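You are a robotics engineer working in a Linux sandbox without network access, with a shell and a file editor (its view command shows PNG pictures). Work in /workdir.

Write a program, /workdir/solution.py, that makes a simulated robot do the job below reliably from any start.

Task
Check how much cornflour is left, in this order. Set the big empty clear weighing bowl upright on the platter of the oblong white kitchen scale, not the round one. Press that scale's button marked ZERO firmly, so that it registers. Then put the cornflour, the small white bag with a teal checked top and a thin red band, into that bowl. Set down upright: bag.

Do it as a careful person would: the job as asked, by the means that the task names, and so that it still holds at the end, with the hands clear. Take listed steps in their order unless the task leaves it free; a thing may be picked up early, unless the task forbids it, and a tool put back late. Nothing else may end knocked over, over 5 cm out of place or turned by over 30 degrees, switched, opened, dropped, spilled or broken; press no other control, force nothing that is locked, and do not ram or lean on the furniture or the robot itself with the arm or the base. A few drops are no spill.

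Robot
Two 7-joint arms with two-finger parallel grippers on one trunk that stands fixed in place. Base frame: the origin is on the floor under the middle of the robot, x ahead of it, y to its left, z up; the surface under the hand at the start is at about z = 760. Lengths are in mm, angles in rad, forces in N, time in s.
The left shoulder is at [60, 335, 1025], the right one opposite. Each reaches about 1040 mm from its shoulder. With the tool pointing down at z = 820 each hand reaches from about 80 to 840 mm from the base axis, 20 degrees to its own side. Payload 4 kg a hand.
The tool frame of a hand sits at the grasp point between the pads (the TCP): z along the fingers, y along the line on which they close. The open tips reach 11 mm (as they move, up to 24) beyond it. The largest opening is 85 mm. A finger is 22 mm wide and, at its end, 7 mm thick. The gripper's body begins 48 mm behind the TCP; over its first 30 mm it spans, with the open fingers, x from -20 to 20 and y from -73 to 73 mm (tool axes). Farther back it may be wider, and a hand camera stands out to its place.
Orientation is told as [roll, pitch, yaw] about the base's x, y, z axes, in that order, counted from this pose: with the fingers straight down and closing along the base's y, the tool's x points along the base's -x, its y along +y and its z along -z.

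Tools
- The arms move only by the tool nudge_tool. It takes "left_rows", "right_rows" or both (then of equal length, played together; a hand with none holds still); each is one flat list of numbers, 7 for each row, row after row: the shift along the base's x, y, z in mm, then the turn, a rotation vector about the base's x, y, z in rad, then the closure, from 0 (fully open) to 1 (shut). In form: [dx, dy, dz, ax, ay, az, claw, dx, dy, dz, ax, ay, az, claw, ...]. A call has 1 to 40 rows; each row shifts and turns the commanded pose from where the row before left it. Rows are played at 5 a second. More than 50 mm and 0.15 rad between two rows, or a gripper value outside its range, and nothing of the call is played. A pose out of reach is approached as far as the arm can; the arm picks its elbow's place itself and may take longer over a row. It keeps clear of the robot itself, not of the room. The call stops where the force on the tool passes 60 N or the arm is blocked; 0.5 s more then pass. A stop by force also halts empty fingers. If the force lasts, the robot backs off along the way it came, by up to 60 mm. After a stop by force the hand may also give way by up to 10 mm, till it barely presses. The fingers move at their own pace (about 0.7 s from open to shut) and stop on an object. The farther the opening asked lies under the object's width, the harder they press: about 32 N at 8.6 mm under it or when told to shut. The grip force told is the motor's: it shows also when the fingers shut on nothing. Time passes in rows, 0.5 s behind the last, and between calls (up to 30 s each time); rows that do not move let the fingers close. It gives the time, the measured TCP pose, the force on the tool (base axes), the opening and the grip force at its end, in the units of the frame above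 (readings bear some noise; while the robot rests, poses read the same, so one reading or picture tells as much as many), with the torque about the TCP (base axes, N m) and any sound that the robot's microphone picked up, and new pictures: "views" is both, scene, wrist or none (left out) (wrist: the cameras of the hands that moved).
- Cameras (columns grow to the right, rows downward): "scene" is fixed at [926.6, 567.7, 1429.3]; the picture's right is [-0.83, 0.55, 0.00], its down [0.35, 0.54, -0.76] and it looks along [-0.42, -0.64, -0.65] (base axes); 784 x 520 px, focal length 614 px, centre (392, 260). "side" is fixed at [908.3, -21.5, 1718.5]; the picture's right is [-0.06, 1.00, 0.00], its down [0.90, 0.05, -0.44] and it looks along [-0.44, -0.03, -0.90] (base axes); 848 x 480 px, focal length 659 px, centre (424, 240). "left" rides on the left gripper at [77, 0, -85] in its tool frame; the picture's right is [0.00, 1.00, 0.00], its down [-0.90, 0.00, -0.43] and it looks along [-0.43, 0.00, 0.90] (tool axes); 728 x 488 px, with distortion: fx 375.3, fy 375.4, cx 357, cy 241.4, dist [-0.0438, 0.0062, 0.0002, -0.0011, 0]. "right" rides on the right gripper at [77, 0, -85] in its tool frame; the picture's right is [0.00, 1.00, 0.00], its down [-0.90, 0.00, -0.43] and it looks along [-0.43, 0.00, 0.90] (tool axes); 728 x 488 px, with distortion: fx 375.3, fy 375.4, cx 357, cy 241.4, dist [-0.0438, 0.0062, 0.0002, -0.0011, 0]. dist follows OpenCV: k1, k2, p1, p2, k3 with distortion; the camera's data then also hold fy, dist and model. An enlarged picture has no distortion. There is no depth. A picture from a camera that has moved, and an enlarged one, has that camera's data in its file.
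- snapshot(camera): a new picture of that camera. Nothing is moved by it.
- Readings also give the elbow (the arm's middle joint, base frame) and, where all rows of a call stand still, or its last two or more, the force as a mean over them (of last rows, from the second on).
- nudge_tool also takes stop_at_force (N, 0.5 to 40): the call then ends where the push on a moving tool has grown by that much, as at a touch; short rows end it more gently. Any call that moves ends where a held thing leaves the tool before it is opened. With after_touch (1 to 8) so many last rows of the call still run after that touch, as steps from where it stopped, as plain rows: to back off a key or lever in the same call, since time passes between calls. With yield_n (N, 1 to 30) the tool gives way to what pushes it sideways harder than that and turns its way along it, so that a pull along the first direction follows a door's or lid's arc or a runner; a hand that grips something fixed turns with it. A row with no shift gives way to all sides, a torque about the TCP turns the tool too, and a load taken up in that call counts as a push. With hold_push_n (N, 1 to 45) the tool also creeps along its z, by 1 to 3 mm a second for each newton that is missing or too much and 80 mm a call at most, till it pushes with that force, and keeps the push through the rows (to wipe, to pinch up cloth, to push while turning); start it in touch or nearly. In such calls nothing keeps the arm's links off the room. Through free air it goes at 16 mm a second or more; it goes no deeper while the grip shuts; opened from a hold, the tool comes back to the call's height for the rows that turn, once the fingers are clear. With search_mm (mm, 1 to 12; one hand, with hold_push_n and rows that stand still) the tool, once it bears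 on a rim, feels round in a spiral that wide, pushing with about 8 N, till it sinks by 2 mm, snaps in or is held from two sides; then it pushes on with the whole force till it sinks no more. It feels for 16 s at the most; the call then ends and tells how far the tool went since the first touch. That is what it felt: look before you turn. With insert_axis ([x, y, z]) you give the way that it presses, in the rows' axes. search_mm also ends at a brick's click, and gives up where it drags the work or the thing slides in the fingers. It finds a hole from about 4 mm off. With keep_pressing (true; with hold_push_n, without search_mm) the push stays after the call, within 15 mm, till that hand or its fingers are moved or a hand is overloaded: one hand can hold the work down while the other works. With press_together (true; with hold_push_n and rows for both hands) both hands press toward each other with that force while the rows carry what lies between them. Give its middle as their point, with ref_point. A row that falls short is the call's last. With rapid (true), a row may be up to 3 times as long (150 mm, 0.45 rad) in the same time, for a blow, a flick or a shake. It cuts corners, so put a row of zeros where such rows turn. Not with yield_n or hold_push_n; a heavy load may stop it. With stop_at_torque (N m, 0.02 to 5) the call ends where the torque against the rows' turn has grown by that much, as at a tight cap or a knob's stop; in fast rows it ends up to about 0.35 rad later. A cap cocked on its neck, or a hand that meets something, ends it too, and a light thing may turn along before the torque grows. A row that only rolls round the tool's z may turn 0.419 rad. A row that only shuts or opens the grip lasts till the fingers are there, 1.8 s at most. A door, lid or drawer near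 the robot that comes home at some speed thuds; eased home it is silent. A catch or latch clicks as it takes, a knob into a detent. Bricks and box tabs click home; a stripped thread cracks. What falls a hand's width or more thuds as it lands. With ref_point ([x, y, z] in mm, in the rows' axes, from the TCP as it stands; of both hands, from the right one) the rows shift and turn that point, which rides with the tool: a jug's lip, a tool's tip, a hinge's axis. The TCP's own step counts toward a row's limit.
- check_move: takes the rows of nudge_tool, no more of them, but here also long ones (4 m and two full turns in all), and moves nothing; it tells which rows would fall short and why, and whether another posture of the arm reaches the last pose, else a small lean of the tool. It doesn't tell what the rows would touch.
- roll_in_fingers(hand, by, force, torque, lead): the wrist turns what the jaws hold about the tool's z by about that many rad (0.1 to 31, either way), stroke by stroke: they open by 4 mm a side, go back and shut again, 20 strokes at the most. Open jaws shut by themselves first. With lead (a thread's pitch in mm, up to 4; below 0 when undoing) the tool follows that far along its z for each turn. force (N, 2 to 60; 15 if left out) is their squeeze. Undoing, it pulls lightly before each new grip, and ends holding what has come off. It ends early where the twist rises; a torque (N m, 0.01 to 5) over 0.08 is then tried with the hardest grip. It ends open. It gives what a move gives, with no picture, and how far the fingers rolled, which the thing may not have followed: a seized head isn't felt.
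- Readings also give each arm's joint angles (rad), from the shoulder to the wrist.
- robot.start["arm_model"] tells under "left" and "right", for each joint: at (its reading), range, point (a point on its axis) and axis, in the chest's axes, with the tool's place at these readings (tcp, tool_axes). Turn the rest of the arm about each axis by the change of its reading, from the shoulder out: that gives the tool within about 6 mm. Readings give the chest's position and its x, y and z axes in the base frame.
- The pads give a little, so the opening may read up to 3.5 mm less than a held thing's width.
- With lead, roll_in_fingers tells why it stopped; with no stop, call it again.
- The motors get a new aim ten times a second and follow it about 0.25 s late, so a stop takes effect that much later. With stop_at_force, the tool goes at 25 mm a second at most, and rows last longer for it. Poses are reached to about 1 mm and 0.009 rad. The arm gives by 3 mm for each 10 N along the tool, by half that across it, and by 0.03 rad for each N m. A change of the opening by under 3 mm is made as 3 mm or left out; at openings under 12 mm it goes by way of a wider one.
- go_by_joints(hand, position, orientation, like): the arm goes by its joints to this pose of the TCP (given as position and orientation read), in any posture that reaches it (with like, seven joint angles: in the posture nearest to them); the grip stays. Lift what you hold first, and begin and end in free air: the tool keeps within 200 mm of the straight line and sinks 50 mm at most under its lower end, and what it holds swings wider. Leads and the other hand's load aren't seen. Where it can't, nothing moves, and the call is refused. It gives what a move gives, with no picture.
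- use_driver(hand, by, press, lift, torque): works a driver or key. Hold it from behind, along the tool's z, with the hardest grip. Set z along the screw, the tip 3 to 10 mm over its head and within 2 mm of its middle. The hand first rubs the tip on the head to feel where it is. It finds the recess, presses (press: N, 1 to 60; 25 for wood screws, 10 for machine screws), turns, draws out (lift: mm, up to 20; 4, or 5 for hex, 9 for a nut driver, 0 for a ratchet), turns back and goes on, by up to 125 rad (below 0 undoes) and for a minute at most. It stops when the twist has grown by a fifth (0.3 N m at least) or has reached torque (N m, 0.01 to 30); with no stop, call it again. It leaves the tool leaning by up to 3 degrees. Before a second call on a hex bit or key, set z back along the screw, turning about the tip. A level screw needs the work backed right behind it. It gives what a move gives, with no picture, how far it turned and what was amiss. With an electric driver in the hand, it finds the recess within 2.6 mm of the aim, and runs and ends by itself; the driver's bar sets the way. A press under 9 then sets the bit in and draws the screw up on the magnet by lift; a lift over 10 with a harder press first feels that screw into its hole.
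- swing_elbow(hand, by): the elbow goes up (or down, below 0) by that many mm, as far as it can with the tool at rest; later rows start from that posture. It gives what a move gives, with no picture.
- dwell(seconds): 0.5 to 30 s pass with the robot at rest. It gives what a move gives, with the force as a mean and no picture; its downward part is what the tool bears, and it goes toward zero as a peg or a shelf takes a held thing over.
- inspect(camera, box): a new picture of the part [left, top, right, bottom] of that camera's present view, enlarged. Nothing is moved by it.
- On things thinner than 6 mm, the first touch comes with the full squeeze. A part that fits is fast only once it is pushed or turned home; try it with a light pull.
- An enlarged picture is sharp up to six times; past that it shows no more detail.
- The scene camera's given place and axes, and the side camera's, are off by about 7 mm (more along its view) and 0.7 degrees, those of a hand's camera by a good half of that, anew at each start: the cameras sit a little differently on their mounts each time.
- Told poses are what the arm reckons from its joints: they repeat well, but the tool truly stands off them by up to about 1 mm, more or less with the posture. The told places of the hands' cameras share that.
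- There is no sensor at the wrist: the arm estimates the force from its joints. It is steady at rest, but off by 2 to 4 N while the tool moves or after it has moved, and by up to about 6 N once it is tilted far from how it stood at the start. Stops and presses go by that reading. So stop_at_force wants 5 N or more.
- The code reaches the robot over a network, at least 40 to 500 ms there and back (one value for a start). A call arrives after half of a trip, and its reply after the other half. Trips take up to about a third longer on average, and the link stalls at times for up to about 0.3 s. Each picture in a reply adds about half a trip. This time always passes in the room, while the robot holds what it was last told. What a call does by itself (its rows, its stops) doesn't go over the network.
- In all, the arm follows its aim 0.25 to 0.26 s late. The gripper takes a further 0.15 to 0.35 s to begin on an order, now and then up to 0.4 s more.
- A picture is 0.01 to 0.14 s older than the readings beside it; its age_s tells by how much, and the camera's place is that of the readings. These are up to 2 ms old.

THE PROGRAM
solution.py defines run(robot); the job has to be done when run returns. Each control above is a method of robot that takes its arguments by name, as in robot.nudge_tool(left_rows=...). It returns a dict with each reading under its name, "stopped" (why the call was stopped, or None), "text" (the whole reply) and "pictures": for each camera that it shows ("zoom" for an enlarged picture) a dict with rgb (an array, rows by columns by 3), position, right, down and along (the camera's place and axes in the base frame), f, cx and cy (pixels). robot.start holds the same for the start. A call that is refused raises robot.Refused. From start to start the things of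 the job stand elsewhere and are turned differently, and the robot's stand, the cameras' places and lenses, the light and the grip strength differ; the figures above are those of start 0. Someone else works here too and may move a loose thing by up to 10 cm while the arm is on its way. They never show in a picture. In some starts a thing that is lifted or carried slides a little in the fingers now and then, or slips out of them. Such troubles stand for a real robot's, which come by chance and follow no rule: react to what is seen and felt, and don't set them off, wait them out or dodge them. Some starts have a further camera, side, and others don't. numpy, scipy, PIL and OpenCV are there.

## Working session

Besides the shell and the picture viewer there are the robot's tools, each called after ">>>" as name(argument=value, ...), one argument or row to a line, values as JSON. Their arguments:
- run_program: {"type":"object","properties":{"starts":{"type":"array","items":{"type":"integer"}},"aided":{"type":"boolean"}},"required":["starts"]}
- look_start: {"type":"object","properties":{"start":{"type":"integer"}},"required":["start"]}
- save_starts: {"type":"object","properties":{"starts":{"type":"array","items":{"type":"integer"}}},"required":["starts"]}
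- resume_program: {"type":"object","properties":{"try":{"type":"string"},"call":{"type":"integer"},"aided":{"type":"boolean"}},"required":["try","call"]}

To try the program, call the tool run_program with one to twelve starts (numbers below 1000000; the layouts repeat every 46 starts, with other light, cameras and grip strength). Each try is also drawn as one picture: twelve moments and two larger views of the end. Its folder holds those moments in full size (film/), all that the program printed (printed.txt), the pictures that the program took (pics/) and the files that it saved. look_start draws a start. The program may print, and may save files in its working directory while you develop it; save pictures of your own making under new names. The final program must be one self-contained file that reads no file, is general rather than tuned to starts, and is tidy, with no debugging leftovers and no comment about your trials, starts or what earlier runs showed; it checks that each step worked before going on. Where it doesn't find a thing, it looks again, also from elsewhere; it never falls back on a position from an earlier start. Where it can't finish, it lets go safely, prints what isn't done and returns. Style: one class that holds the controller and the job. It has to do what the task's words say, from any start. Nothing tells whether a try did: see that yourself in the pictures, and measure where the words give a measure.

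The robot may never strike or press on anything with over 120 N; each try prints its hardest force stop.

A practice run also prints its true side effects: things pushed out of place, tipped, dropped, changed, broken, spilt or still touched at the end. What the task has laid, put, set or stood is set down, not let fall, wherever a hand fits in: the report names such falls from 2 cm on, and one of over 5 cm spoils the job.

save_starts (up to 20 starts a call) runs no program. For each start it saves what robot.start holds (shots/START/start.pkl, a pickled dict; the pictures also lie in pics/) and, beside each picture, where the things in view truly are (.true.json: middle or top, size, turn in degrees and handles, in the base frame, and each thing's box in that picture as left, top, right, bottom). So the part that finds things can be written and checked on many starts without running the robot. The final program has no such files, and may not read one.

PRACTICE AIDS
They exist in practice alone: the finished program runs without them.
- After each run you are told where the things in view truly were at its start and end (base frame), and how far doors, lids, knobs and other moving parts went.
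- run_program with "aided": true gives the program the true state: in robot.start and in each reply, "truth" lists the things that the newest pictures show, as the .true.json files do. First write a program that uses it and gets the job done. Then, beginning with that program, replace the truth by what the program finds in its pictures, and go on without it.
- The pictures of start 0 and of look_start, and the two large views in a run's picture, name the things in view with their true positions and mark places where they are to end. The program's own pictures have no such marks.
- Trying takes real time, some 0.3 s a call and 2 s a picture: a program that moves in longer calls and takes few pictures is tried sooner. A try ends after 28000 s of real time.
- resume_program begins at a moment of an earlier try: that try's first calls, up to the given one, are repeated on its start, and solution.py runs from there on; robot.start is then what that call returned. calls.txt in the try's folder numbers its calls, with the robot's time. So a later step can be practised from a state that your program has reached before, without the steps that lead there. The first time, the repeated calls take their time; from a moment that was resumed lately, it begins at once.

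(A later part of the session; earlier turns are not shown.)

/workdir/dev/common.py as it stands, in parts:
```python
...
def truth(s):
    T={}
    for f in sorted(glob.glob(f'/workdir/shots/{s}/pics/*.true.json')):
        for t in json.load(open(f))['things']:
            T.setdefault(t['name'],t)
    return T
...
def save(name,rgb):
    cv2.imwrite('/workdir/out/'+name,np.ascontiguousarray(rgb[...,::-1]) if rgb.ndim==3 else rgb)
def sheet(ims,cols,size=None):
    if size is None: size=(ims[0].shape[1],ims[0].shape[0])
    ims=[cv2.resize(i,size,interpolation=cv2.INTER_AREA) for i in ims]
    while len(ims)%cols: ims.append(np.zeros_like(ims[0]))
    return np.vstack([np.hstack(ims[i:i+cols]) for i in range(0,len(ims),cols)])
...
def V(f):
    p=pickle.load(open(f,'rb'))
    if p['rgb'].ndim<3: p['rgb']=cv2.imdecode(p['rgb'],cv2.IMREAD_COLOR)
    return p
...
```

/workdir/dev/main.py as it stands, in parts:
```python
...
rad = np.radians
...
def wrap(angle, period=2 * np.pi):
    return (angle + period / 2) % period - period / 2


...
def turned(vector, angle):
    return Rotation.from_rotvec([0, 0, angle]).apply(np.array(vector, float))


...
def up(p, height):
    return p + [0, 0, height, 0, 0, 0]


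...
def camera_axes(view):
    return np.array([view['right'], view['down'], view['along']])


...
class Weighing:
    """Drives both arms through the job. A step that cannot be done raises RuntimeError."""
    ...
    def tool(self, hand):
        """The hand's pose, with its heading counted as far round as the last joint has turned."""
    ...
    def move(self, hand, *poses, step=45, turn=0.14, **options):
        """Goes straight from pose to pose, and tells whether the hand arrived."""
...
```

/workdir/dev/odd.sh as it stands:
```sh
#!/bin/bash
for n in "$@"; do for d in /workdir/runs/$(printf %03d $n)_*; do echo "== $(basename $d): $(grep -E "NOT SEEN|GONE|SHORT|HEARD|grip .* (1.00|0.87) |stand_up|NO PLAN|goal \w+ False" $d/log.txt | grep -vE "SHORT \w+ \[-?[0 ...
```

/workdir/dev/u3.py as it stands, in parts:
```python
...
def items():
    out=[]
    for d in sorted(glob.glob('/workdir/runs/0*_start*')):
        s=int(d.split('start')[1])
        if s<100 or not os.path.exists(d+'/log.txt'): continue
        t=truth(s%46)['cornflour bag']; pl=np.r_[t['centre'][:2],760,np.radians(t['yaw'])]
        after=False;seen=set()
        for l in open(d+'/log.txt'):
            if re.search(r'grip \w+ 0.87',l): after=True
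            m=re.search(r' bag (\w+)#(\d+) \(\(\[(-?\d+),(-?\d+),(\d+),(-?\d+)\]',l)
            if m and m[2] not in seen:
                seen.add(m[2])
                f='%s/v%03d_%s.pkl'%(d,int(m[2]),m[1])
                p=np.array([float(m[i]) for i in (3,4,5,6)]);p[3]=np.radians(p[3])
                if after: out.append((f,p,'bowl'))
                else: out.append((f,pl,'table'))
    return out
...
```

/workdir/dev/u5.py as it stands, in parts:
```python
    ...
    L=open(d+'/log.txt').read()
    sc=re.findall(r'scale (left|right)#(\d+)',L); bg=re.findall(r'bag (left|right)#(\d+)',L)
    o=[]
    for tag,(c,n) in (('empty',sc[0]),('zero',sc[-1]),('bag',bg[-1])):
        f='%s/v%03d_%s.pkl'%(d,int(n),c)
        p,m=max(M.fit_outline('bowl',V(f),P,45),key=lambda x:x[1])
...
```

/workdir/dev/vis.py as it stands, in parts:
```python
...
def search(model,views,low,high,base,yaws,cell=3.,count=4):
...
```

```bash
cd /workdir; bash dev/odd.sh 23; sed -n '/transfer bag/,$p' runs/023_start143/log.txt | cut -c1-170 | head -50; cat runs/023_start143/calls.txt | sed -n 44,66p | tr '\n' ';'
```

```text
== 023_start137:  38 sight NOT SEEN bowl; 38 close_in GONE; 40 stands_at_goal bowl False; 51 left 1.00 w 3.2 f 38.5; 108 left 0.87 w 13.1 f 15.5;  bag left#22 (([698,-326,804,143],0.81  bag scene#23 (([700,-326,804,150],0.91  bowl right#24 (([701,-324,800,18],0.45)) 
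== 023_start138:  40 close_in GONE; 41 stands_at_goal bowl False; 50 right 1.00 w 3.3 f 35.2; 61  right [1,0,12,0,0,0] touch; 94 right 0.87 w 13.5 f 18.2;  bag right#22 (([696,-325,804,214],0.75  bag scene#23 (([694,-324,804,210],0.83  bowl right#24 (([702,-323,800,17],0.52)) 
== 023_start139:  43 left 1.00 w 3.0 f 15.6; 55  left [1,-1,5,0,0,0] None; 74  left [-1,0,-8,0,0,0] None; 105 left 0.87 w 14.8 f 12.1;  bag left#19 (([700,-260,804,169],0.82  bag scene#20 (([697,-256,804,173],0.92  bowl right#21 (([704,-254,800,16],0.49)) 
== 023_start140:  46 left 1.00 w 3.3 f 23.5; 59  left [1,-1,5,0,0,0] touch; 114 left 0.87 w 13.7 f 11.8;  bag left#19 (([663,-292,804,157],0.78  bag scene#20 (([663,-289,804,158],0.87  bowl right#21 (([666,-288,800,16],0.53)) 
== 023_start141:  48 sight NOT SEEN bowl; 51 right 1.00 w 3.5 f 30.6; 107 left 0.87 w 14.0 f 16.2; 123  left [0,1,6,0,0,0] touch;  bag left#19 (([702,-321,804,141],0.80  bag scene#20 (([706,-317,804,145],0.87  bowl right#21 (([699,-323,800,14],0.52)) 
== 023_start142:  53 right 1.00 w 3.1 f 29.7; 67  right [1,0,5,0,0,0] touch; 108 left 0.87 w 13.6 f 11.7;  bag left#18 (([665,-359,804,321],0.86  bag scene#19 (([666,-360,804,321],0.90  bowl right#20 (([670,-358,800,15],0.48)) 
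== 023_start143:  46 left 1.00 w 3.2 f 27.1; 59  left [0,0,5,0,0,1] touch; 110 left 0.87 w 14.8 f 9.8; 116  left [50,286,0,-11,0,0] stopped in row 14 (left hand): the held thing left the tool;; 124  left [0,-1,33,0,0,0] stopped in row 3 (left hand): the held thing left the tool; ; 140 sight NOT SEEN bag; 149 sight NOT SEEN bag; 161 sight NOT SEEN bag; 181 sight NOT SEEN bag; 201 sight NOT SEEN bag;  bag right#26 ()  bag left#27 (([320,744,760,171],0.57  bag left#28 (([183,811,760,90],0.42  bag right#29 () 
== 023_start144:  40 left 1.00 w 3.1 f 36.6; 54  left [0,0,5,0,0,0] touch; 101 left 0.87 w 12.7 f 13.9; 115  left [1,0,6,0,0,1] touch;  bag left#19 (([664,-284,804,153],0.80  bag scene#20 (([668,-283,804,157],0.89  bowl right#21 (([667,-289,800,16],0.57)) 
== 023_start145:  39 left 1.00 w 3.2 f 28.4; 51  left [0,0,5,0,0,0] touch; 84 left 0.87 w 15.3 f 18.3;  bag left#18 (([669,207,804,74],0.84  bag scene#19 (([665,210,804,74],0.60  bowl left#20 (([670,215,800,58],0.62)) 
== 023_start146:  36 sight NOT SEEN bowl; 38 left 1.00 w 2.8 f 18.8; 49  left [0,0,6,0,0,0] touch; 79 close_in GONE; 80 stands_at_goal bag False; 89 left 0.87 w 18.5 f 17.1;  bag scene#23 (([695,213,804,351],0.87  bag side#24 (([671,221,804,254],0.87  bowl left#25 (([673,221,800,57],0.55)) 
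  88 transfer bag
 101  begin left ([807,440,849,-61,0,48],[684,-232,989,-24,0,48])
        bag left#14 (([807,417,760,292],0.72),([814,419,760,107],0.64)) 0.1s
        bag left#15 (([807,418,760,289],0.82),([813,428,760,105],0.74)) 0.1s
        bag left#16 (([808,420,760,284],0.81),([814,433,760,99],0.76)) 0.1s
 110  grip left 0.87 w 14.8 f 9.8
 116  move SHORT left [50,286,0,-11,0,0] stopped in row 14 (left hand): the held thing left the tool;
 120  set_down bag left [806,440,849,-59,0,48]
 124   move SHORT left [0,-1,33,0,0,0] stopped in row 3 (left hand): the held thing left the tool; 
 134   grip left 0.10 w 76.8 f 0.1
 136 transfer -> False
 136 find bag
 140  begin left ([728,409,1018,6,0,45],[728,409,1018,6,0,45])
       bag left#17 () 0.1s
 140  sight NOT SEEN bag
      bag scene#18 () 0.1s
      bag side#19 (([965,-415,760,312],0.52),([974,-421,760,124],0.51)) 0.2s
 149  begin right ([885,-408,1018,-5,0,45],[885,-408,1018,-5,0,45])
       bag right#20 (([974,-410,760,318],0.51),([974,-386,760,148],0.43)) 0.2s
 149  sight NOT SEEN bag
 157  begin left ([497,251,1093,-11,0,25],[497,251,1093,-11,0,25])
      bag left#21 (([476,484,760,350],0.84),([480,498,760,168],0.69)) 0.2s
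 161  begin left ([472,483,1033,20,0,25],[472,483,1033,20,0,25])
       bag left#22 (([422,619,760,48],0.47),([411,611,760,367],0.46)) 0.1s
 161  sight NOT SEEN bag
 168  begin right ([601,-263,1075,8,0,45],[601,-263,1075,8,0,45])
      bag right#23 (([990,-393,760,348],0.28),([1010,-391,760,167],0.28)) 0.2s
 177  begin left ([700,305,1075,-3,0,45],[700,305,1075,-3,0,45])
      bag left#24 (([750,502,760,16],0.79),([716,474,760,269],0.70)) 0.2s
 181  begin left ([746,501,1033,14,0,25],[746,501,1033,14,0,25])
       bag left#25 () 0.1s
 181  sight NOT SEEN bag
 190  begin right ([447,-102,1093,31,0,25],[447,-102,1093,31,0,25])
      bag right#26 () 0.1s
 197  begin left ([547,549,1093,24,0,25],[547,549,1093,24,0,25])
      bag left#27 (([320,744,760,171],0.57),([434,691,760,-5],0.48)) 0.2s
 201  begin left ([318,741,1033,58,0,25],[318,741,1033,58,0,25])
       bag left#28 (([183,811,760,90],0.42),([191,798,760,398],0.41)) 0.1s
 201  sight NOT SEEN bag
 208  begin right ([447,-449,1093,-16,0,25],[447,-449,1093,-16,0,25])
      bag right#29 () 0.1s
44 103.6 s nudge_tool;45 104.0 s snapshot;46 106.9 s nudge_tool;47 107.2 s snapshot;48 110.3 s nudge_tool;49 112.5 s nudge_tool;50 116.4 s nudge_tool;51 120.1 s nudge_tool;52 122.5 s nudge_tool;53 123.7 s nudge_tool;54 126.3 s nudge_tool;55 133.9 s nudge_tool;56 135.7 s nudge_tool;57 136.1 s check_move;58 139.9 s nudge_tool;59 140.2 s snapshot;60 143.5 s nudge_tool;61 143.9 s snapshot;62 144.4 s snapshot;63 145.2 s check_move;64 149.1 s nudge_tool;65 149.4 s snapshot;66 153.6 s nudge_tool;
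```

View /workdir/runs/023_start143/film.png

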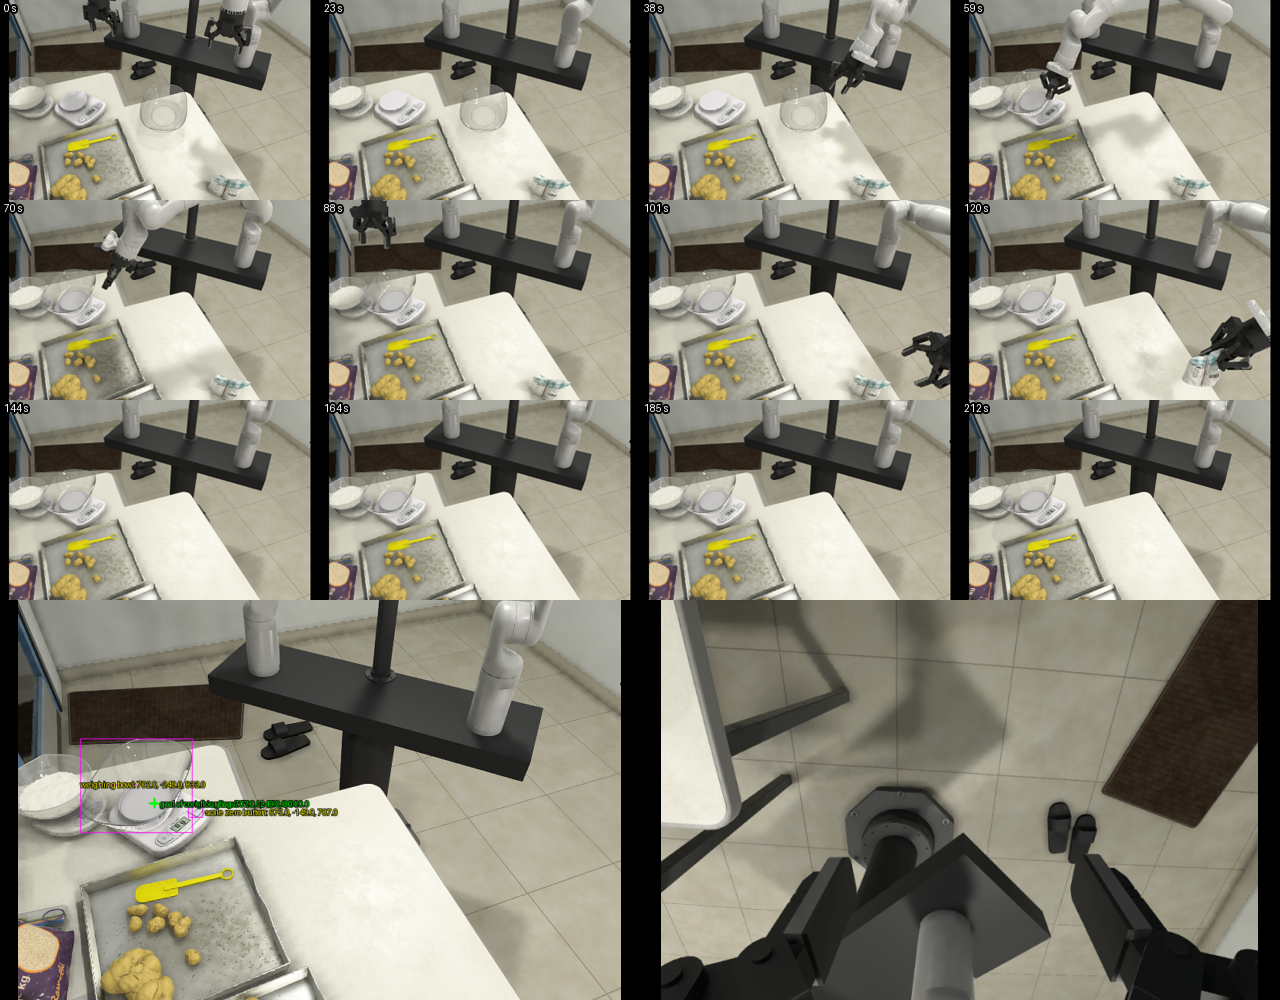

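```bash
cd /workdir; cat > dev/u6.py <<'E'
import sys; sys.path.insert(0,'/workdir/dev')
from common import *
vs=[V(f'/workdir/runs/023_start143/{n}.pkl')['rgb'] for n in ('v016_left','v017_left','v021_left','v024_left')]
save('u6.png',sheet(vs,2))
E
python3 dev/u6.py
cat > dev/y4.py <<'E'

def run(robot):
    w=Weighing.__new__(Weighing); w.robot=robot; w.state=robot.start; w.claw={'left':0.87,'right':0}
    print(robot.start['text'])
    def rep(tag):
        r=robot.snapshot(camera='left')
        T={t['name']:t for t in r['truth']}
        t=T.get('cornflour bag')
        print(tag,np.round(w.state['left_position']),w.state['left_contact_force'],w.state['left_grip_width'],w.state['left_finger_force'],t and (t['centre'],t.get('tilt'),t.get('yaw')),w.state.get('heard'),w.state['stopped'])
    rep('start')
    w.state=robot.dwell(seconds=2); rep('dwell')
E
cat dev/main.py dev/y4.py > solution.py
```

```text
(no output)
```

>>> resume_program(
  try="023_start143",
  call=50,
  aided=true,
)

```text
start 143: the program ran to its end; ended at 120 s after 3 calls; force stops 0; side effects: cornflour is still touched; picture: runs/024_start143/film.png
truly, at the start (base frame, mm): weighing bowl middle [589.0, 110.0, 793.0], turned 20.0 degrees; scale platter top [700.0, -250.0, 800.0], turned -135.0 degrees; scale zero button middle [675.0, -149.0, 787.0], slid to -0.0 (shut 0.0, open 2.0); cornflour bag middle [809.0, 417.0, 822.0], turned -73.0 degrees; scale bowl top [589.0, 110.0, 764.0], turned 20.0 degrees; kitchen scale middle [707.0, -218.0, 780.0], turned 171.0 degrees; scale power button middle [761.0, -163.0, 787.0], slid to -0.0 (shut 0.0, open 2.0); round scale tare button middle [756.0, -339.0, 782.0], slid to -0.0 (shut 0.0, open 2.0); round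 scale power button middle [782.0, -339.0, 782.0], slid to -0.0 (shut 0.0, open 2.0); flour bowl middle [770.0, -428.0, 816.0], turned -130.0 degrees; spatula middle [821.0, -75.0, 766.0], turned -48.0 degrees; round scale middle [770.0, -406.0, 774.0], turned -179.0 degrees
truly, at the end (base frame, mm): weighing bowl middle [702.0, -249.0, 833.0], turned 16.0 degrees; scale platter top [700.0, -250.0, 800.0], turned -135.0 degrees; scale zero button middle [675.0, -149.0, 787.0], slid to -0.0 (shut 0.0, open 2.0); cornflour bag middle [753.0, 68.0, 962.0]; scale bowl top [702.0, -249.0, 804.0], turned 16.0 degrees; spatula middle [821.0, -75.0, 766.0], turned -48.0 degrees; dough piece middle [902.0, -25.0, 772.0]; dough piece middle [898.0, -44.0, 773.0]; work tray middle [903.0, -27.0, 774.0], turned -131.0 degrees; scale power button middle [761.0, -163.0, 787.0], slid to -0.0 (shut 0.0, open 2.0); dough piece middle [892.0, -79.0, 771.0]; dough piece middle [940.0, 20.0, 770.0]; dough piece middle [917.0, -68.0, 772.0]; dough piece middle [907.0, -118.0, 770.0]; dough piece middle [929.0, -103.0, 771.0]; dough ball middle [973.0, 150.0, 773.0]
truly, parts that move: scale zero button slides from 0 (shut) to 2 (open) mm: -0 at the start, -0 to 1.5 on the way, -0 at the end; scale power button slides from 0 (shut) to 2 (open) mm: -0 at the start, -0 to -0 on the way, -0 at the end; round scale tare button slides from 0 (shut) to 2 (open) mm: -0 at the start, -0 to -0 on the way, -0 at the end; round scale power button slides from 0 (shut) to 2 (open) mm: -0 at the start, -0 to -0 on the way, -0 at the end
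time: 116.4
left_position: [734.4, 54.9, 989.2]
left_orientation: [-0.009, 0.84, 2.526]
left_contact_force: [0.1, 3.0, -1.7]
left_torque: [-0.16, 0.06, -0.36]
left_grip_width: 15.2
left_finger_force: 8.0
left_joint angles: [0.145, 0.632, -0.229, 1.529, -0.532, 0.218, 0.813]
left_elbow: [306.0, 299.1, 1365.0]
right_position: [330.5, -589.1, 1059.5]
right_orientation: [-0.009, 0.002, 2.44]
right_contact_force: [-1.0, 0.0, 0.2]
right_torque: [0.1, -0.15, 0.01]
right_grip_width: 85.2
right_finger_force: 0.1
right_joint angles: [-0.494, 0.161, 0.333, 1.646, -0.063, 1.344, 0.136]
right_elbow: [118.0, -367.9, 1440.2]
left joints allow a turn about the tool's z of: [3.665, -4.363]
chest position: [-0.1, -0.0, 1024.7]
chest axes: [[1.0, -0.0001, 0.0], [0.0001, 1.0, 0.0], [0.0, 0.0, 1.0]]
stopped in row 14 (left hand): the held thing left the tool; the commanded pose is now the measured one
start [734.  55. 989.] [0.1, 3.0, -1.7] 15.2 8.0 ([745.0, 56.0, 956.0], None, None) None stopped in row 14 (left hand): the held thing left the tool; the commanded pose is now the measured one
dwell [734.  55. 988.] [-2.1, 2.1, -0.6] 33.2 16.9 ([752.0, 67.0, 961.0], None, None) None None
```

View /workdir/out/u6.png

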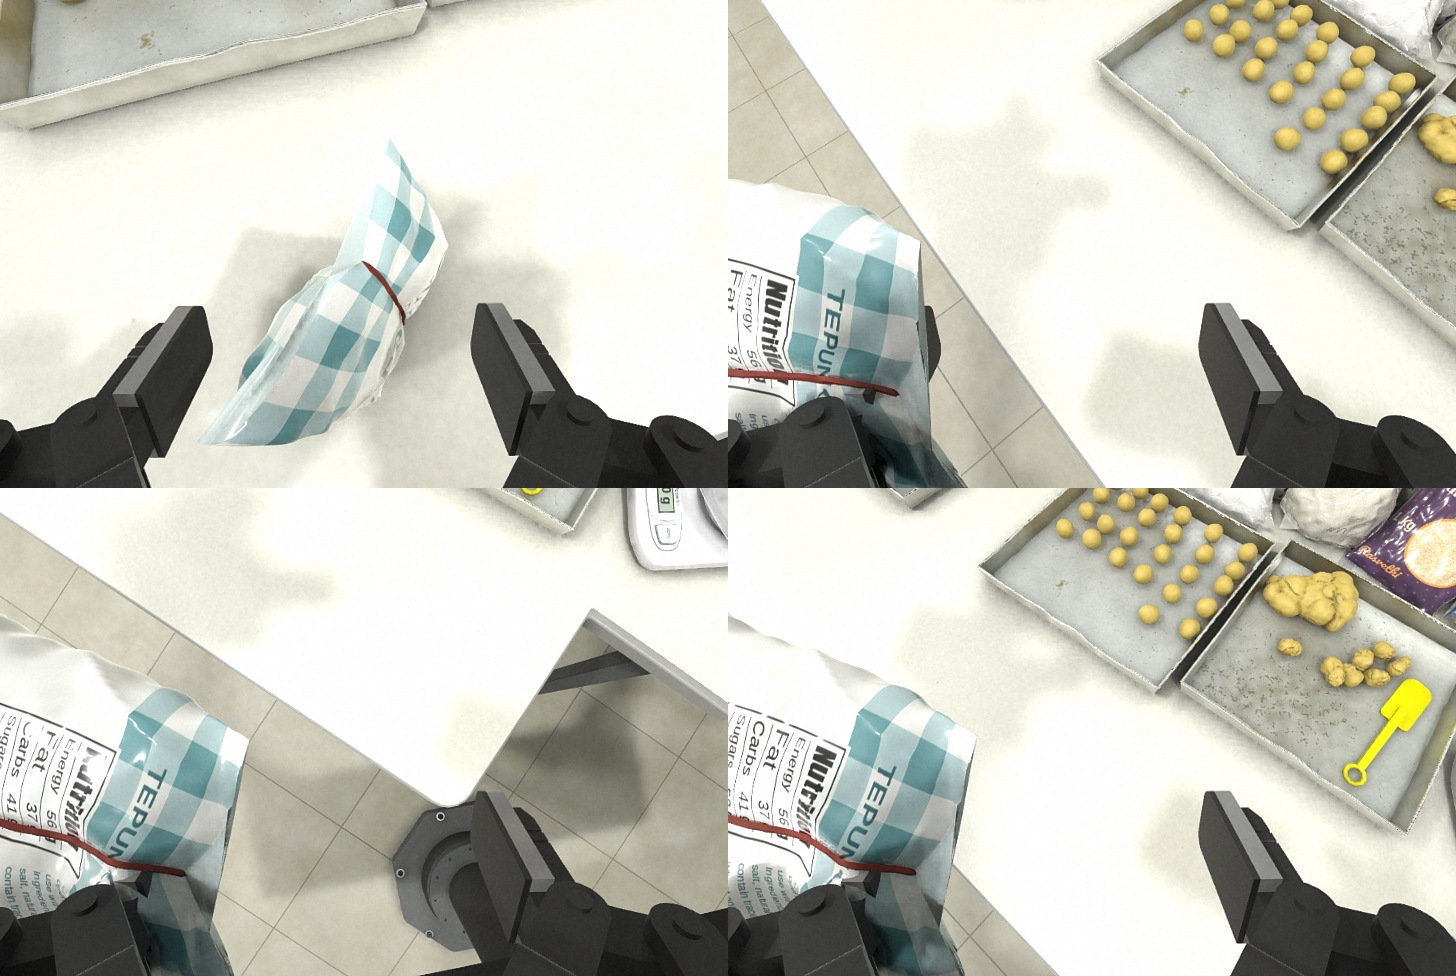

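```bash
cd /workdir; cat > dev/y5.py <<'E'

def run(robot):
    w=Weighing.__new__(Weighing); w.robot=robot; w.state=robot.start; w.claw={'left':0.87,'right':0}
    def rep(tag):
        r=robot.snapshot(camera='left')
        T={t['name']:t for t in r['truth']}
        t=T.get('cornflour bag')
        print(tag,r['time'],np.round(w.state['left_position']),w.state['left_contact_force'],w.state['left_grip_width'],w.state['left_finger_force'],t and (np.round(np.array(t['centre'])-w.state['left_position'])),w.state.get('heard'),w.state['stopped'])
    rep('start')
    w.move('left',up(w.tool('left'),140),step=20); rep('lift')
    for i in range(6):
        p=w.tool('left'); p[:2]+=[-20,-112]; p[3]+=rad(7)
        w.move('left',p,step=30); rep('carry')
E
cat dev/main.py dev/y5.py > solution.py
```

```text
(no output)
```

>>> resume_program(
  try="023_start143",
  call=48,
  aided=true,
)

```text
start 143: the program crashed; ended at 111 s after 1 calls; force stops 0; side effects: cornflour is still touched; picture: runs/025_start143/film.png
truly, at the start (base frame, mm): weighing bowl middle [589.0, 110.0, 793.0], turned 20.0 degrees; scale platter top [700.0, -250.0, 800.0], turned -135.0 degrees; scale zero button middle [675.0, -149.0, 787.0], slid to -0.0 (shut 0.0, open 2.0); cornflour bag middle [809.0, 417.0, 822.0], turned -73.0 degrees; scale bowl top [589.0, 110.0, 764.0], turned 20.0 degrees; kitchen scale middle [707.0, -218.0, 780.0], turned 171.0 degrees; scale power button middle [761.0, -163.0, 787.0], slid to -0.0 (shut 0.0, open 2.0); round scale tare button middle [756.0, -339.0, 782.0], slid to -0.0 (shut 0.0, open 2.0); round scale power button middle [782.0, -339.0, 782.0], slid to -0.0 (shut 0.0, open 2.0); flour bowl middle [770.0, -428.0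, 816.0], turned -130.0 degrees; spatula middle [821.0, -75.0, 766.0], turned -48.0 degrees; round scale middle [770.0, -406.0, 774.0], turned -179.0 degrees
truly, at the end (base frame, mm): weighing bowl middle [702.0, -249.0, 833.0], turned 16.0 degrees; scale platter top [700.0, -250.0, 800.0], turned -135.0 degrees; scale zero button middle [675.0, -149.0, 787.0], slid to -0.0 (shut 0.0, open 2.0); cornflour bag middle [814.0, 423.0, 821.0]; scale bowl top [702.0, -249.0, 804.0], turned 16.0 degrees; dough ball middle [998.0, 201.0, 773.0]; dough ball middle [973.0, 150.0, 773.0]; dough ball middle [1065.0, 201.0, 772.0]; dough ball middle [1030.0, 165.0, 774.0]; dough ball middle [1096.0, 232.0, 774.0]; tray of dough balls middle [1090.0, 219.0, 774.0], turned -132.0 degrees; dough ball middle [1133.0, 268.0, 773.0]; dough ball middle [1005.0, 123.0, 774.0]; dough ball middle [1155.0, 307.0, 774.0]; dough ball middle [1062.0, 137.0, 772.0]; dough ball middle [1099.0, 170.0, 773.0]
truly, parts that move: scale zero button slides from 0 (shut) to 2 (open) mm: -0 at the start, -0 to 1.5 on the way, -0 at the end; scale power button slides from 0 (shut) to 2 (open) mm: -0 at the start, -0 to -0 on the way, -0 at the end; round scale tare button slides from 0 (shut) to 2 (open) mm: -0 at the start, -0 to -0 on the way, -0 at the end; round scale power button slides from 0 (shut) to 2 (open) mm: -0 at the start, -0 to -0 on the way, -0 at the end
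Traceback (most recent call last):
  File "solution.py", line 879, in run
    rep('start')
    ~~~^^^^^^^^^
  File "solution.py", line 878, in rep
    print(tag,r['time'],np.round(w.state['left_position']),w.state['left_contact_force'],w.state['left_grip_width'],w.state['left_finger_force'],t and (np.round(np.array(t['centre'])-w.state['left_position'])),w.state.get('heard'),w.state['stopped'])
              ~^^^^^^^^
KeyError: 'time'
```

```bash
cd /workdir; sed -i "s/r\['time'\]/w.state['time']/" dev/y5.py; cat dev/main.py dev/y5.py > solution.py
```

```text
(no output)
```

>>> resume_program(
  try="023_start143",
  call=48,
  aided=true,
)

```text
start 143: the program ran to its end; ended at 128 s after 15 calls; force stops 0; side effects: cornflour is still touched; picture: runs/026_start143/film.png
truly, at the start (base frame, mm): weighing bowl middle [589.0, 110.0, 793.0], turned 20.0 degrees; scale platter top [700.0, -250.0, 800.0], turned -135.0 degrees; scale zero button middle [675.0, -149.0, 787.0], slid to -0.0 (shut 0.0, open 2.0); cornflour bag middle [809.0, 417.0, 822.0], turned -73.0 degrees; scale bowl top [589.0, 110.0, 764.0], turned 20.0 degrees; kitchen scale middle [707.0, -218.0, 780.0], turned 171.0 degrees; scale power button middle [761.0, -163.0, 787.0], slid to -0.0 (shut 0.0, open 2.0); round scale tare button middle [756.0, -339.0, 782.0], slid to -0.0 (shut 0.0, open 2.0); round scale power button middle [782.0, -339.0, 782.0], slid to -0.0 (shut 0.0, open 2.0); flour bowl middle [770.0, -428.0, 816.0], turned -130.0 degrees; spatula middle [821.0, -75.0, 766.0], turned -48.0 degrees; round scale middle [770.0, -406.0, 774.0], turned -179.0 degrees
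truly, at the end (base frame, mm): weighing bowl middle [702.0, -249.0, 833.0], turned 16.0 degrees; scale platter top [700.0, -250.0, 800.0], turned -135.0 degrees; scale zero button middle [675.0, -149.0, 787.0], slid to -0.0 (shut 0.0, open 2.0); cornflour bag middle [688.0, -219.0, 959.0]; scale bowl top [702.0, -249.0, 804.0], turned 16.0 degrees; kitchen scale middle [707.0, -218.0, 780.0], turned 171.0 degrees; scale power button middle [761.0, -163.0, 787.0], slid to -0.0 (shut 0.0, open 2.0); round scale tare button middle [756.0, -339.0, 782.0], slid to -0.0 (shut 0.0, open 2.0); round scale power button middle [782.0, -339.0, 782.0], slid to -0.0 (shut 0.0, open 2.0); flour bowl middle [770.0, -428.0, 816.0], turned -130.0 degrees; round scale middle [770.0, -406.0, 774.0], turned -179.0 degrees; spatula middle [821.0, -75.0, 766.0], turned -48.0 degrees; dough piece middle [907.0, -118.0, 770.0]; dough piece middle [892.0, -79.0, 771.0]; bottle cap middle [921.0, -429.0, 838.0], turned -25.0 degrees; bottle cap middle [865.0, -482.0, 822.0], turned -35.0 degrees
truly, parts that move: scale zero button slides from 0 (shut) to 2 (open) mm: -0 at the start, -0 to -0 on the way, -0 at the end; scale power button slides from 0 (shut) to 2 (open) mm: -0 at the start, -0 to -0 on the way, -0 at the end; round scale tare button slides from 0 (shut) to 2 (open) mm: -0 at the start, -0 to -0 on the way, -0 at the end; round scale power button slides from 0 (shut) to 2 (open) mm: -0 at the start, -0 to -0 on the way, -0 at the end
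start 110.3 [806. 440. 850.] [-0.2, 1.9, 0.8] 14.8 10.1 [  8. -17. -29.] None None
lift 113.0 [806. 440. 988.] [-0.5, 3.3, -2.5] 10.8 0.3 [ 10. -13. -27.] None None
carry 115.2 [786. 329. 990.] [-1.2, 3.6, -2.9] 14.8 10.2 [  3.  -4. -32.] None None
carry 118.0 [765. 216. 989.] [-1.6, 2.8, -1.4] 20.4 22.2 [ -5.  12. -25.] None None
carry 120.3 [745. 104. 989.] [-2.6, 1.3, -2.5] 37.6 15.8 [ -6.  19. -26.] None None
carry 122.6 [725.  -8. 990.] [-0.8, 2.8, -2.8] 29.6 19.0 [ -7.  16. -30.] None None
carry 125.0 [ 705. -120.  989.] [-1.0, 1.0, -3.5] 34.4 14.8 [  5.  17. -29.] None None
carry 127.8 [ 685. -233.  989.] [-1.6, 1.6, -3.1] 22.8 21.1 [  2.  16. -29.] None None
```

```bash
cd /workdir; ls runs/026_start143/pics | head -20; cat > dev/u7.py <<'E'
import sys; sys.path.insert(0,'/workdir/dev')
from common import *
fs=sorted(glob.glob(sys.argv[1]+'/pics/*left.png'))[-8:]
save('u7.png',sheet([cv2.imread(f)[128:,140:620,::-1] for f in fs],4,(400,300)))
E
python3 dev/u7.py runs/026_start143
```

```text
067_left.json
067_left.png
070_left.json
070_left.png
072_left.json
072_left.png
074_left.json
074_left.png
077_left.json
077_left.png
079_left.json
079_left.png
081_left.json
081_left.png
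084_left.json
084_left.png
```

View /workdir/out/u7.png

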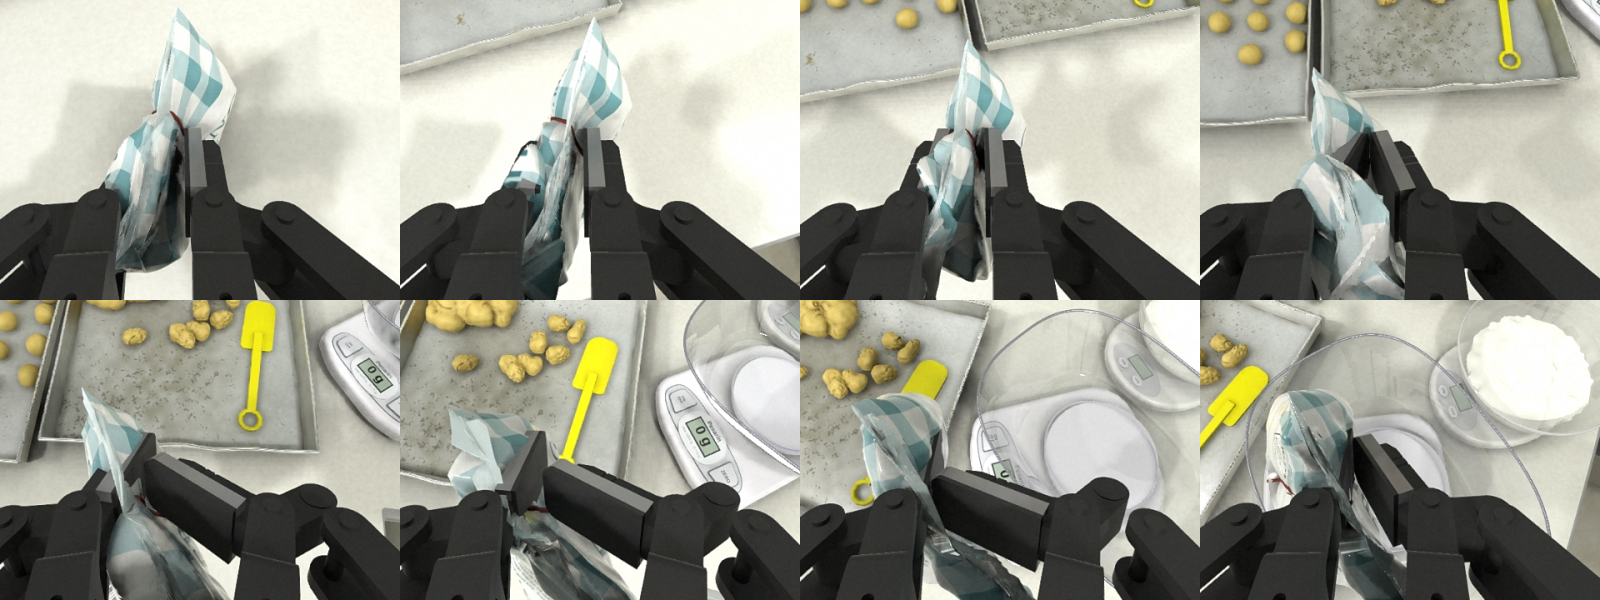

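```bash
cd /workdir; sed "s/    rep('start')/    rep('start'); w.grip('left',0.3,0.45,0.55,0.63,0.7,0.76,0.82,0.87); rep('shut')/" dev/y5.py > dev/y6.py; cat dev/main.py dev/y6.py > solution.py; cat dev/x4.py
```

```text
# ======== experiment ========
def run(robot):
    w=Weighing(robot);w.find('scale');hand='left'
    deep=w.robot.start['right_position'][0]
    import os
    for depth in DEPTHS:
        key=w.key_pose(hand);w.claw[hand]=0
        w.move(hand,*w.route(hand,up(back(key,130),20)));w.sight('scale',hand);key=w.key_pose(hand);w.claw[hand]=1
        w.move(hand,up(back(key,50),12),up(key,12),step=20);w.move(hand,up(key,3),step=5)
        w.move(hand,up(key,-depth),up(key,-depth),step=2.5);print(depth,w.state.get('heard'),w.state['left_contact_force'],np.round(w.tool(hand)-key,1))
        w.move(hand,up(key,14),up(back(key,130),20),step=25)
    w.grip(hand,0);w.picture(hand)
DEPTHS=(1,2,3,4,7,14)
```

>>> resume_program(
  try="023_start143",
  call=47,
  aided=true,
)

```text
start 143: the program ran to its end; ended at 132 s after 17 calls; force stops 0; side effects: cornflour is still touched; picture: runs/027_start143/film.png
truly, at the start (base frame, mm): weighing bowl middle [589.0, 110.0, 793.0], turned 20.0 degrees; scale platter top [700.0, -250.0, 800.0], turned -135.0 degrees; scale zero button middle [675.0, -149.0, 787.0], slid to -0.0 (shut 0.0, open 2.0); cornflour bag middle [809.0, 417.0, 822.0], turned -73.0 degrees; scale bowl top [589.0, 110.0, 764.0], turned 20.0 degrees; kitchen scale middle [707.0, -218.0, 780.0], turned 171.0 degrees; scale power button middle [761.0, -163.0, 787.0], slid to -0.0 (shut 0.0, open 2.0); round scale tare button middle [756.0, -339.0, 782.0], slid to -0.0 (shut 0.0, open 2.0); round scale power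 button middle [782.0, -339.0, 782.0], slid to -0.0 (shut 0.0, open 2.0); flour bowl middle [770.0, -428.0, 816.0], turned -130.0 degrees; spatula middle [821.0, -75.0, 766.0], turned -48.0 degrees; round scale middle [770.0, -406.0, 774.0], turned -179.0 degrees
truly, at the end (base frame, mm): weighing bowl middle [702.0, -249.0, 833.0], turned 16.0 degrees; scale platter top [700.0, -250.0, 800.0], turned -135.0 degrees; scale zero button middle [675.0, -149.0, 787.0], slid to -0.0 (shut 0.0, open 2.0); cornflour bag middle [703.0, -113.0, 966.0]; scale bowl top [702.0, -249.0, 804.0], turned 16.0 degrees; scale power button middle [761.0, -163.0, 787.0], slid to -0.0 (shut 0.0, open 2.0); kitchen scale middle [707.0, -218.0, 780.0], turned 171.0 degrees; spatula middle [821.0, -75.0, 766.0], turned -48.0 degrees; round scale tare button middle [756.0, -339.0, 782.0], slid to -0.0 (shut 0.0, open 2.0); dough piece middle [892.0, -79.0, 771.0]; round scale power button middle [782.0, -339.0, 782.0], slid to -0.0 (shut 0.0, open 2.0); dough piece middle [907.0, -118.0, 770.0]; dough piece middle [898.0, -44.0, 773.0]; dough piece middle [917.0, -68.0, 772.0]; dough piece middle [929.0, -103.0, 771.0]; dough piece middle [902.0, -25.0, 772.0]
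truly, parts that move: scale zero button slides from 0 (shut) to 2 (open) mm: -0 at the start, -0 to 1.5 on the way, -0 at the end; scale power button slides from 0 (shut) to 2 (open) mm: -0 at the start, -0 to -0 on the way, -0 at the end; round scale tare button slides from 0 (shut) to 2 (open) mm: -0 at the start, -0 to -0 on the way, -0 at the end; round scale power button slides from 0 (shut) to 2 (open) mm: -0 at the start, -0 to -0 on the way, -0 at the end
start 107.2 [805. 441. 849.] [-1.3, 3.3, -0.6] 85.2 0.0 [  4. -24. -27.] None None
shut 113.5 [806. 440. 850.] [-0.1, 2.8, -0.5] 20.4 23.7 [  6.   4. -25.] None None
lift 117.0 [805. 439. 990.] [-0.5, 3.5, -1.9] 16.8 9.4 [ 31.  18. -21.] None None
carry 119.9 [787. 329. 989.] [0.3, 4.0, -3.1] 27.6 27.5 [ 16.  19. -31.] None None
carry 122.2 [765. 215. 988.] [-1.9, 0.2, -2.1] 14.8 9.4 [ 18.  22. -28.] None None
carry 125.0 [746. 106. 988.] [-1.3, 1.5, -4.2] 20.8 22.5 [ 15.  17. -22.] None None
carry 126.8 [742.  82. 989.] [-1.5, 2.6, -0.4] 21.2 21.3 [ 12.  23. -24.] None stopped in row 1 (left hand): the held thing left the tool; the commanded pose is now the measured one
carry 129.1 [722. -30. 989.] [-1.4, 2.8, -1.1] 24.4 19.2 [  9.  27. -22.] None None
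carry 131.4 [ 702. -142.  989.] [-2.1, 1.6, -1.8] 24.4 19.9 [  2.  29. -23.] None None
```

```bash
cd /workdir; python3 dev/u7.py runs/027_start143
```

```text
(no output)
```

View /workdir/out/u7.png

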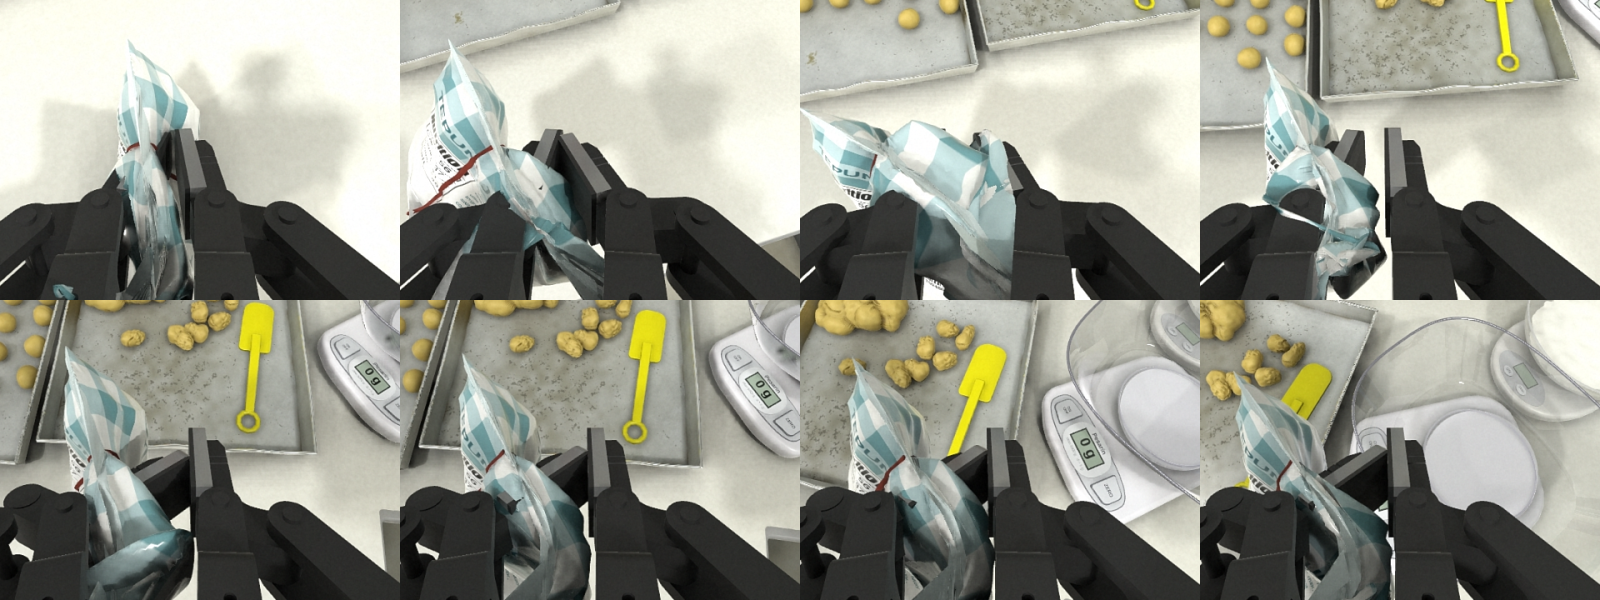

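```bash
cd /workdir; cat > dev/u8.py <<'E'
import sys,re; sys.path.insert(0,'/workdir/dev')
from common import *
import main as M
R=[]
for d in sorted(glob.glob('/workdir/runs/0*_start*')):
    s=int(d.split('start')[1])
    if s<100 or not os.path.exists(d+'/log.txt'): continue
    t=truth(s%46)['cornflour bag']; pl=np.r_[t['centre'][:2],760,np.radians(t['yaw'])]
    L=open(d+'/log.txt').read().split('\n')
    k=[i for i,l in enumerate(L) if re.search(r'grip \w+ 0.87',l)]
    if not k: continue
    k=k[0]; w,f=re.search(r'w (\S+) f (\S+)',L[k]).groups()
    c,n=[re.search(r'bag (left|right)#(\d+)',l) for l in L[:k] if re.search(r'bag (left|right)#(\d+)',l)][-1].groups()
    v=V('%s/v%03d_%s.pkl'%(d,int(n),c))
    A=M.camera_axes(v); y=A[0]; z=0.902*A[2]-0.431*A[1]; x=np.cross(y,z); F=np.c_[x,y,z]
    tcp=v['position']-F@M.CAMERA_AT
    head=np.arctan2(y[1],y[0])+np.pi/2; pitch=np.arcsin(x[2])
    rel=M.wrap(head-pl[3]-M.BAG_TWIST); end=int(abs(rel)>np.pi/2); skew=M.wrap(rel,np.pi)
    corner=(pl[:3]+M.turned([-50,21,123],pl[3])-tcp)@F
    held=[re.search(r'bowl (left|right)#(\d+)',l) for l in L[k:]]; held=[h for h in held if h]
    im=V('%s/v%03d_%s.pkl'%(d,int(held[0][2]),held[0][1]))['rgb'][188:,207:507].copy() if held else np.zeros((300,300,3),np.uint8)
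    R.append((end,round(np.degrees(pitch)),round(np.degrees(skew)),s,np.round(corner).astype(int).tolist(),w,f,im))
R.sort(key=lambda r:r[:3])
ims=[]
for r in R:
    im=cv2.resize(r[-1],(200,200),interpolation=cv2.INTER_AREA); im[:28]=255
    cv2.putText(im,'%d e%d p%d s%d'%(r[3],*r[:3]),(2,12),0,.45,(200,0,0),1);cv2.putText(im,'%s w%s'%(r[4],r[5]),(2,25),0,.42,(200,0,0),1)
    ims.append(im)
save('u8.png',sheet(ims,9)); print(len(R))
E
python3 dev/u8.py
```

```text
48
```

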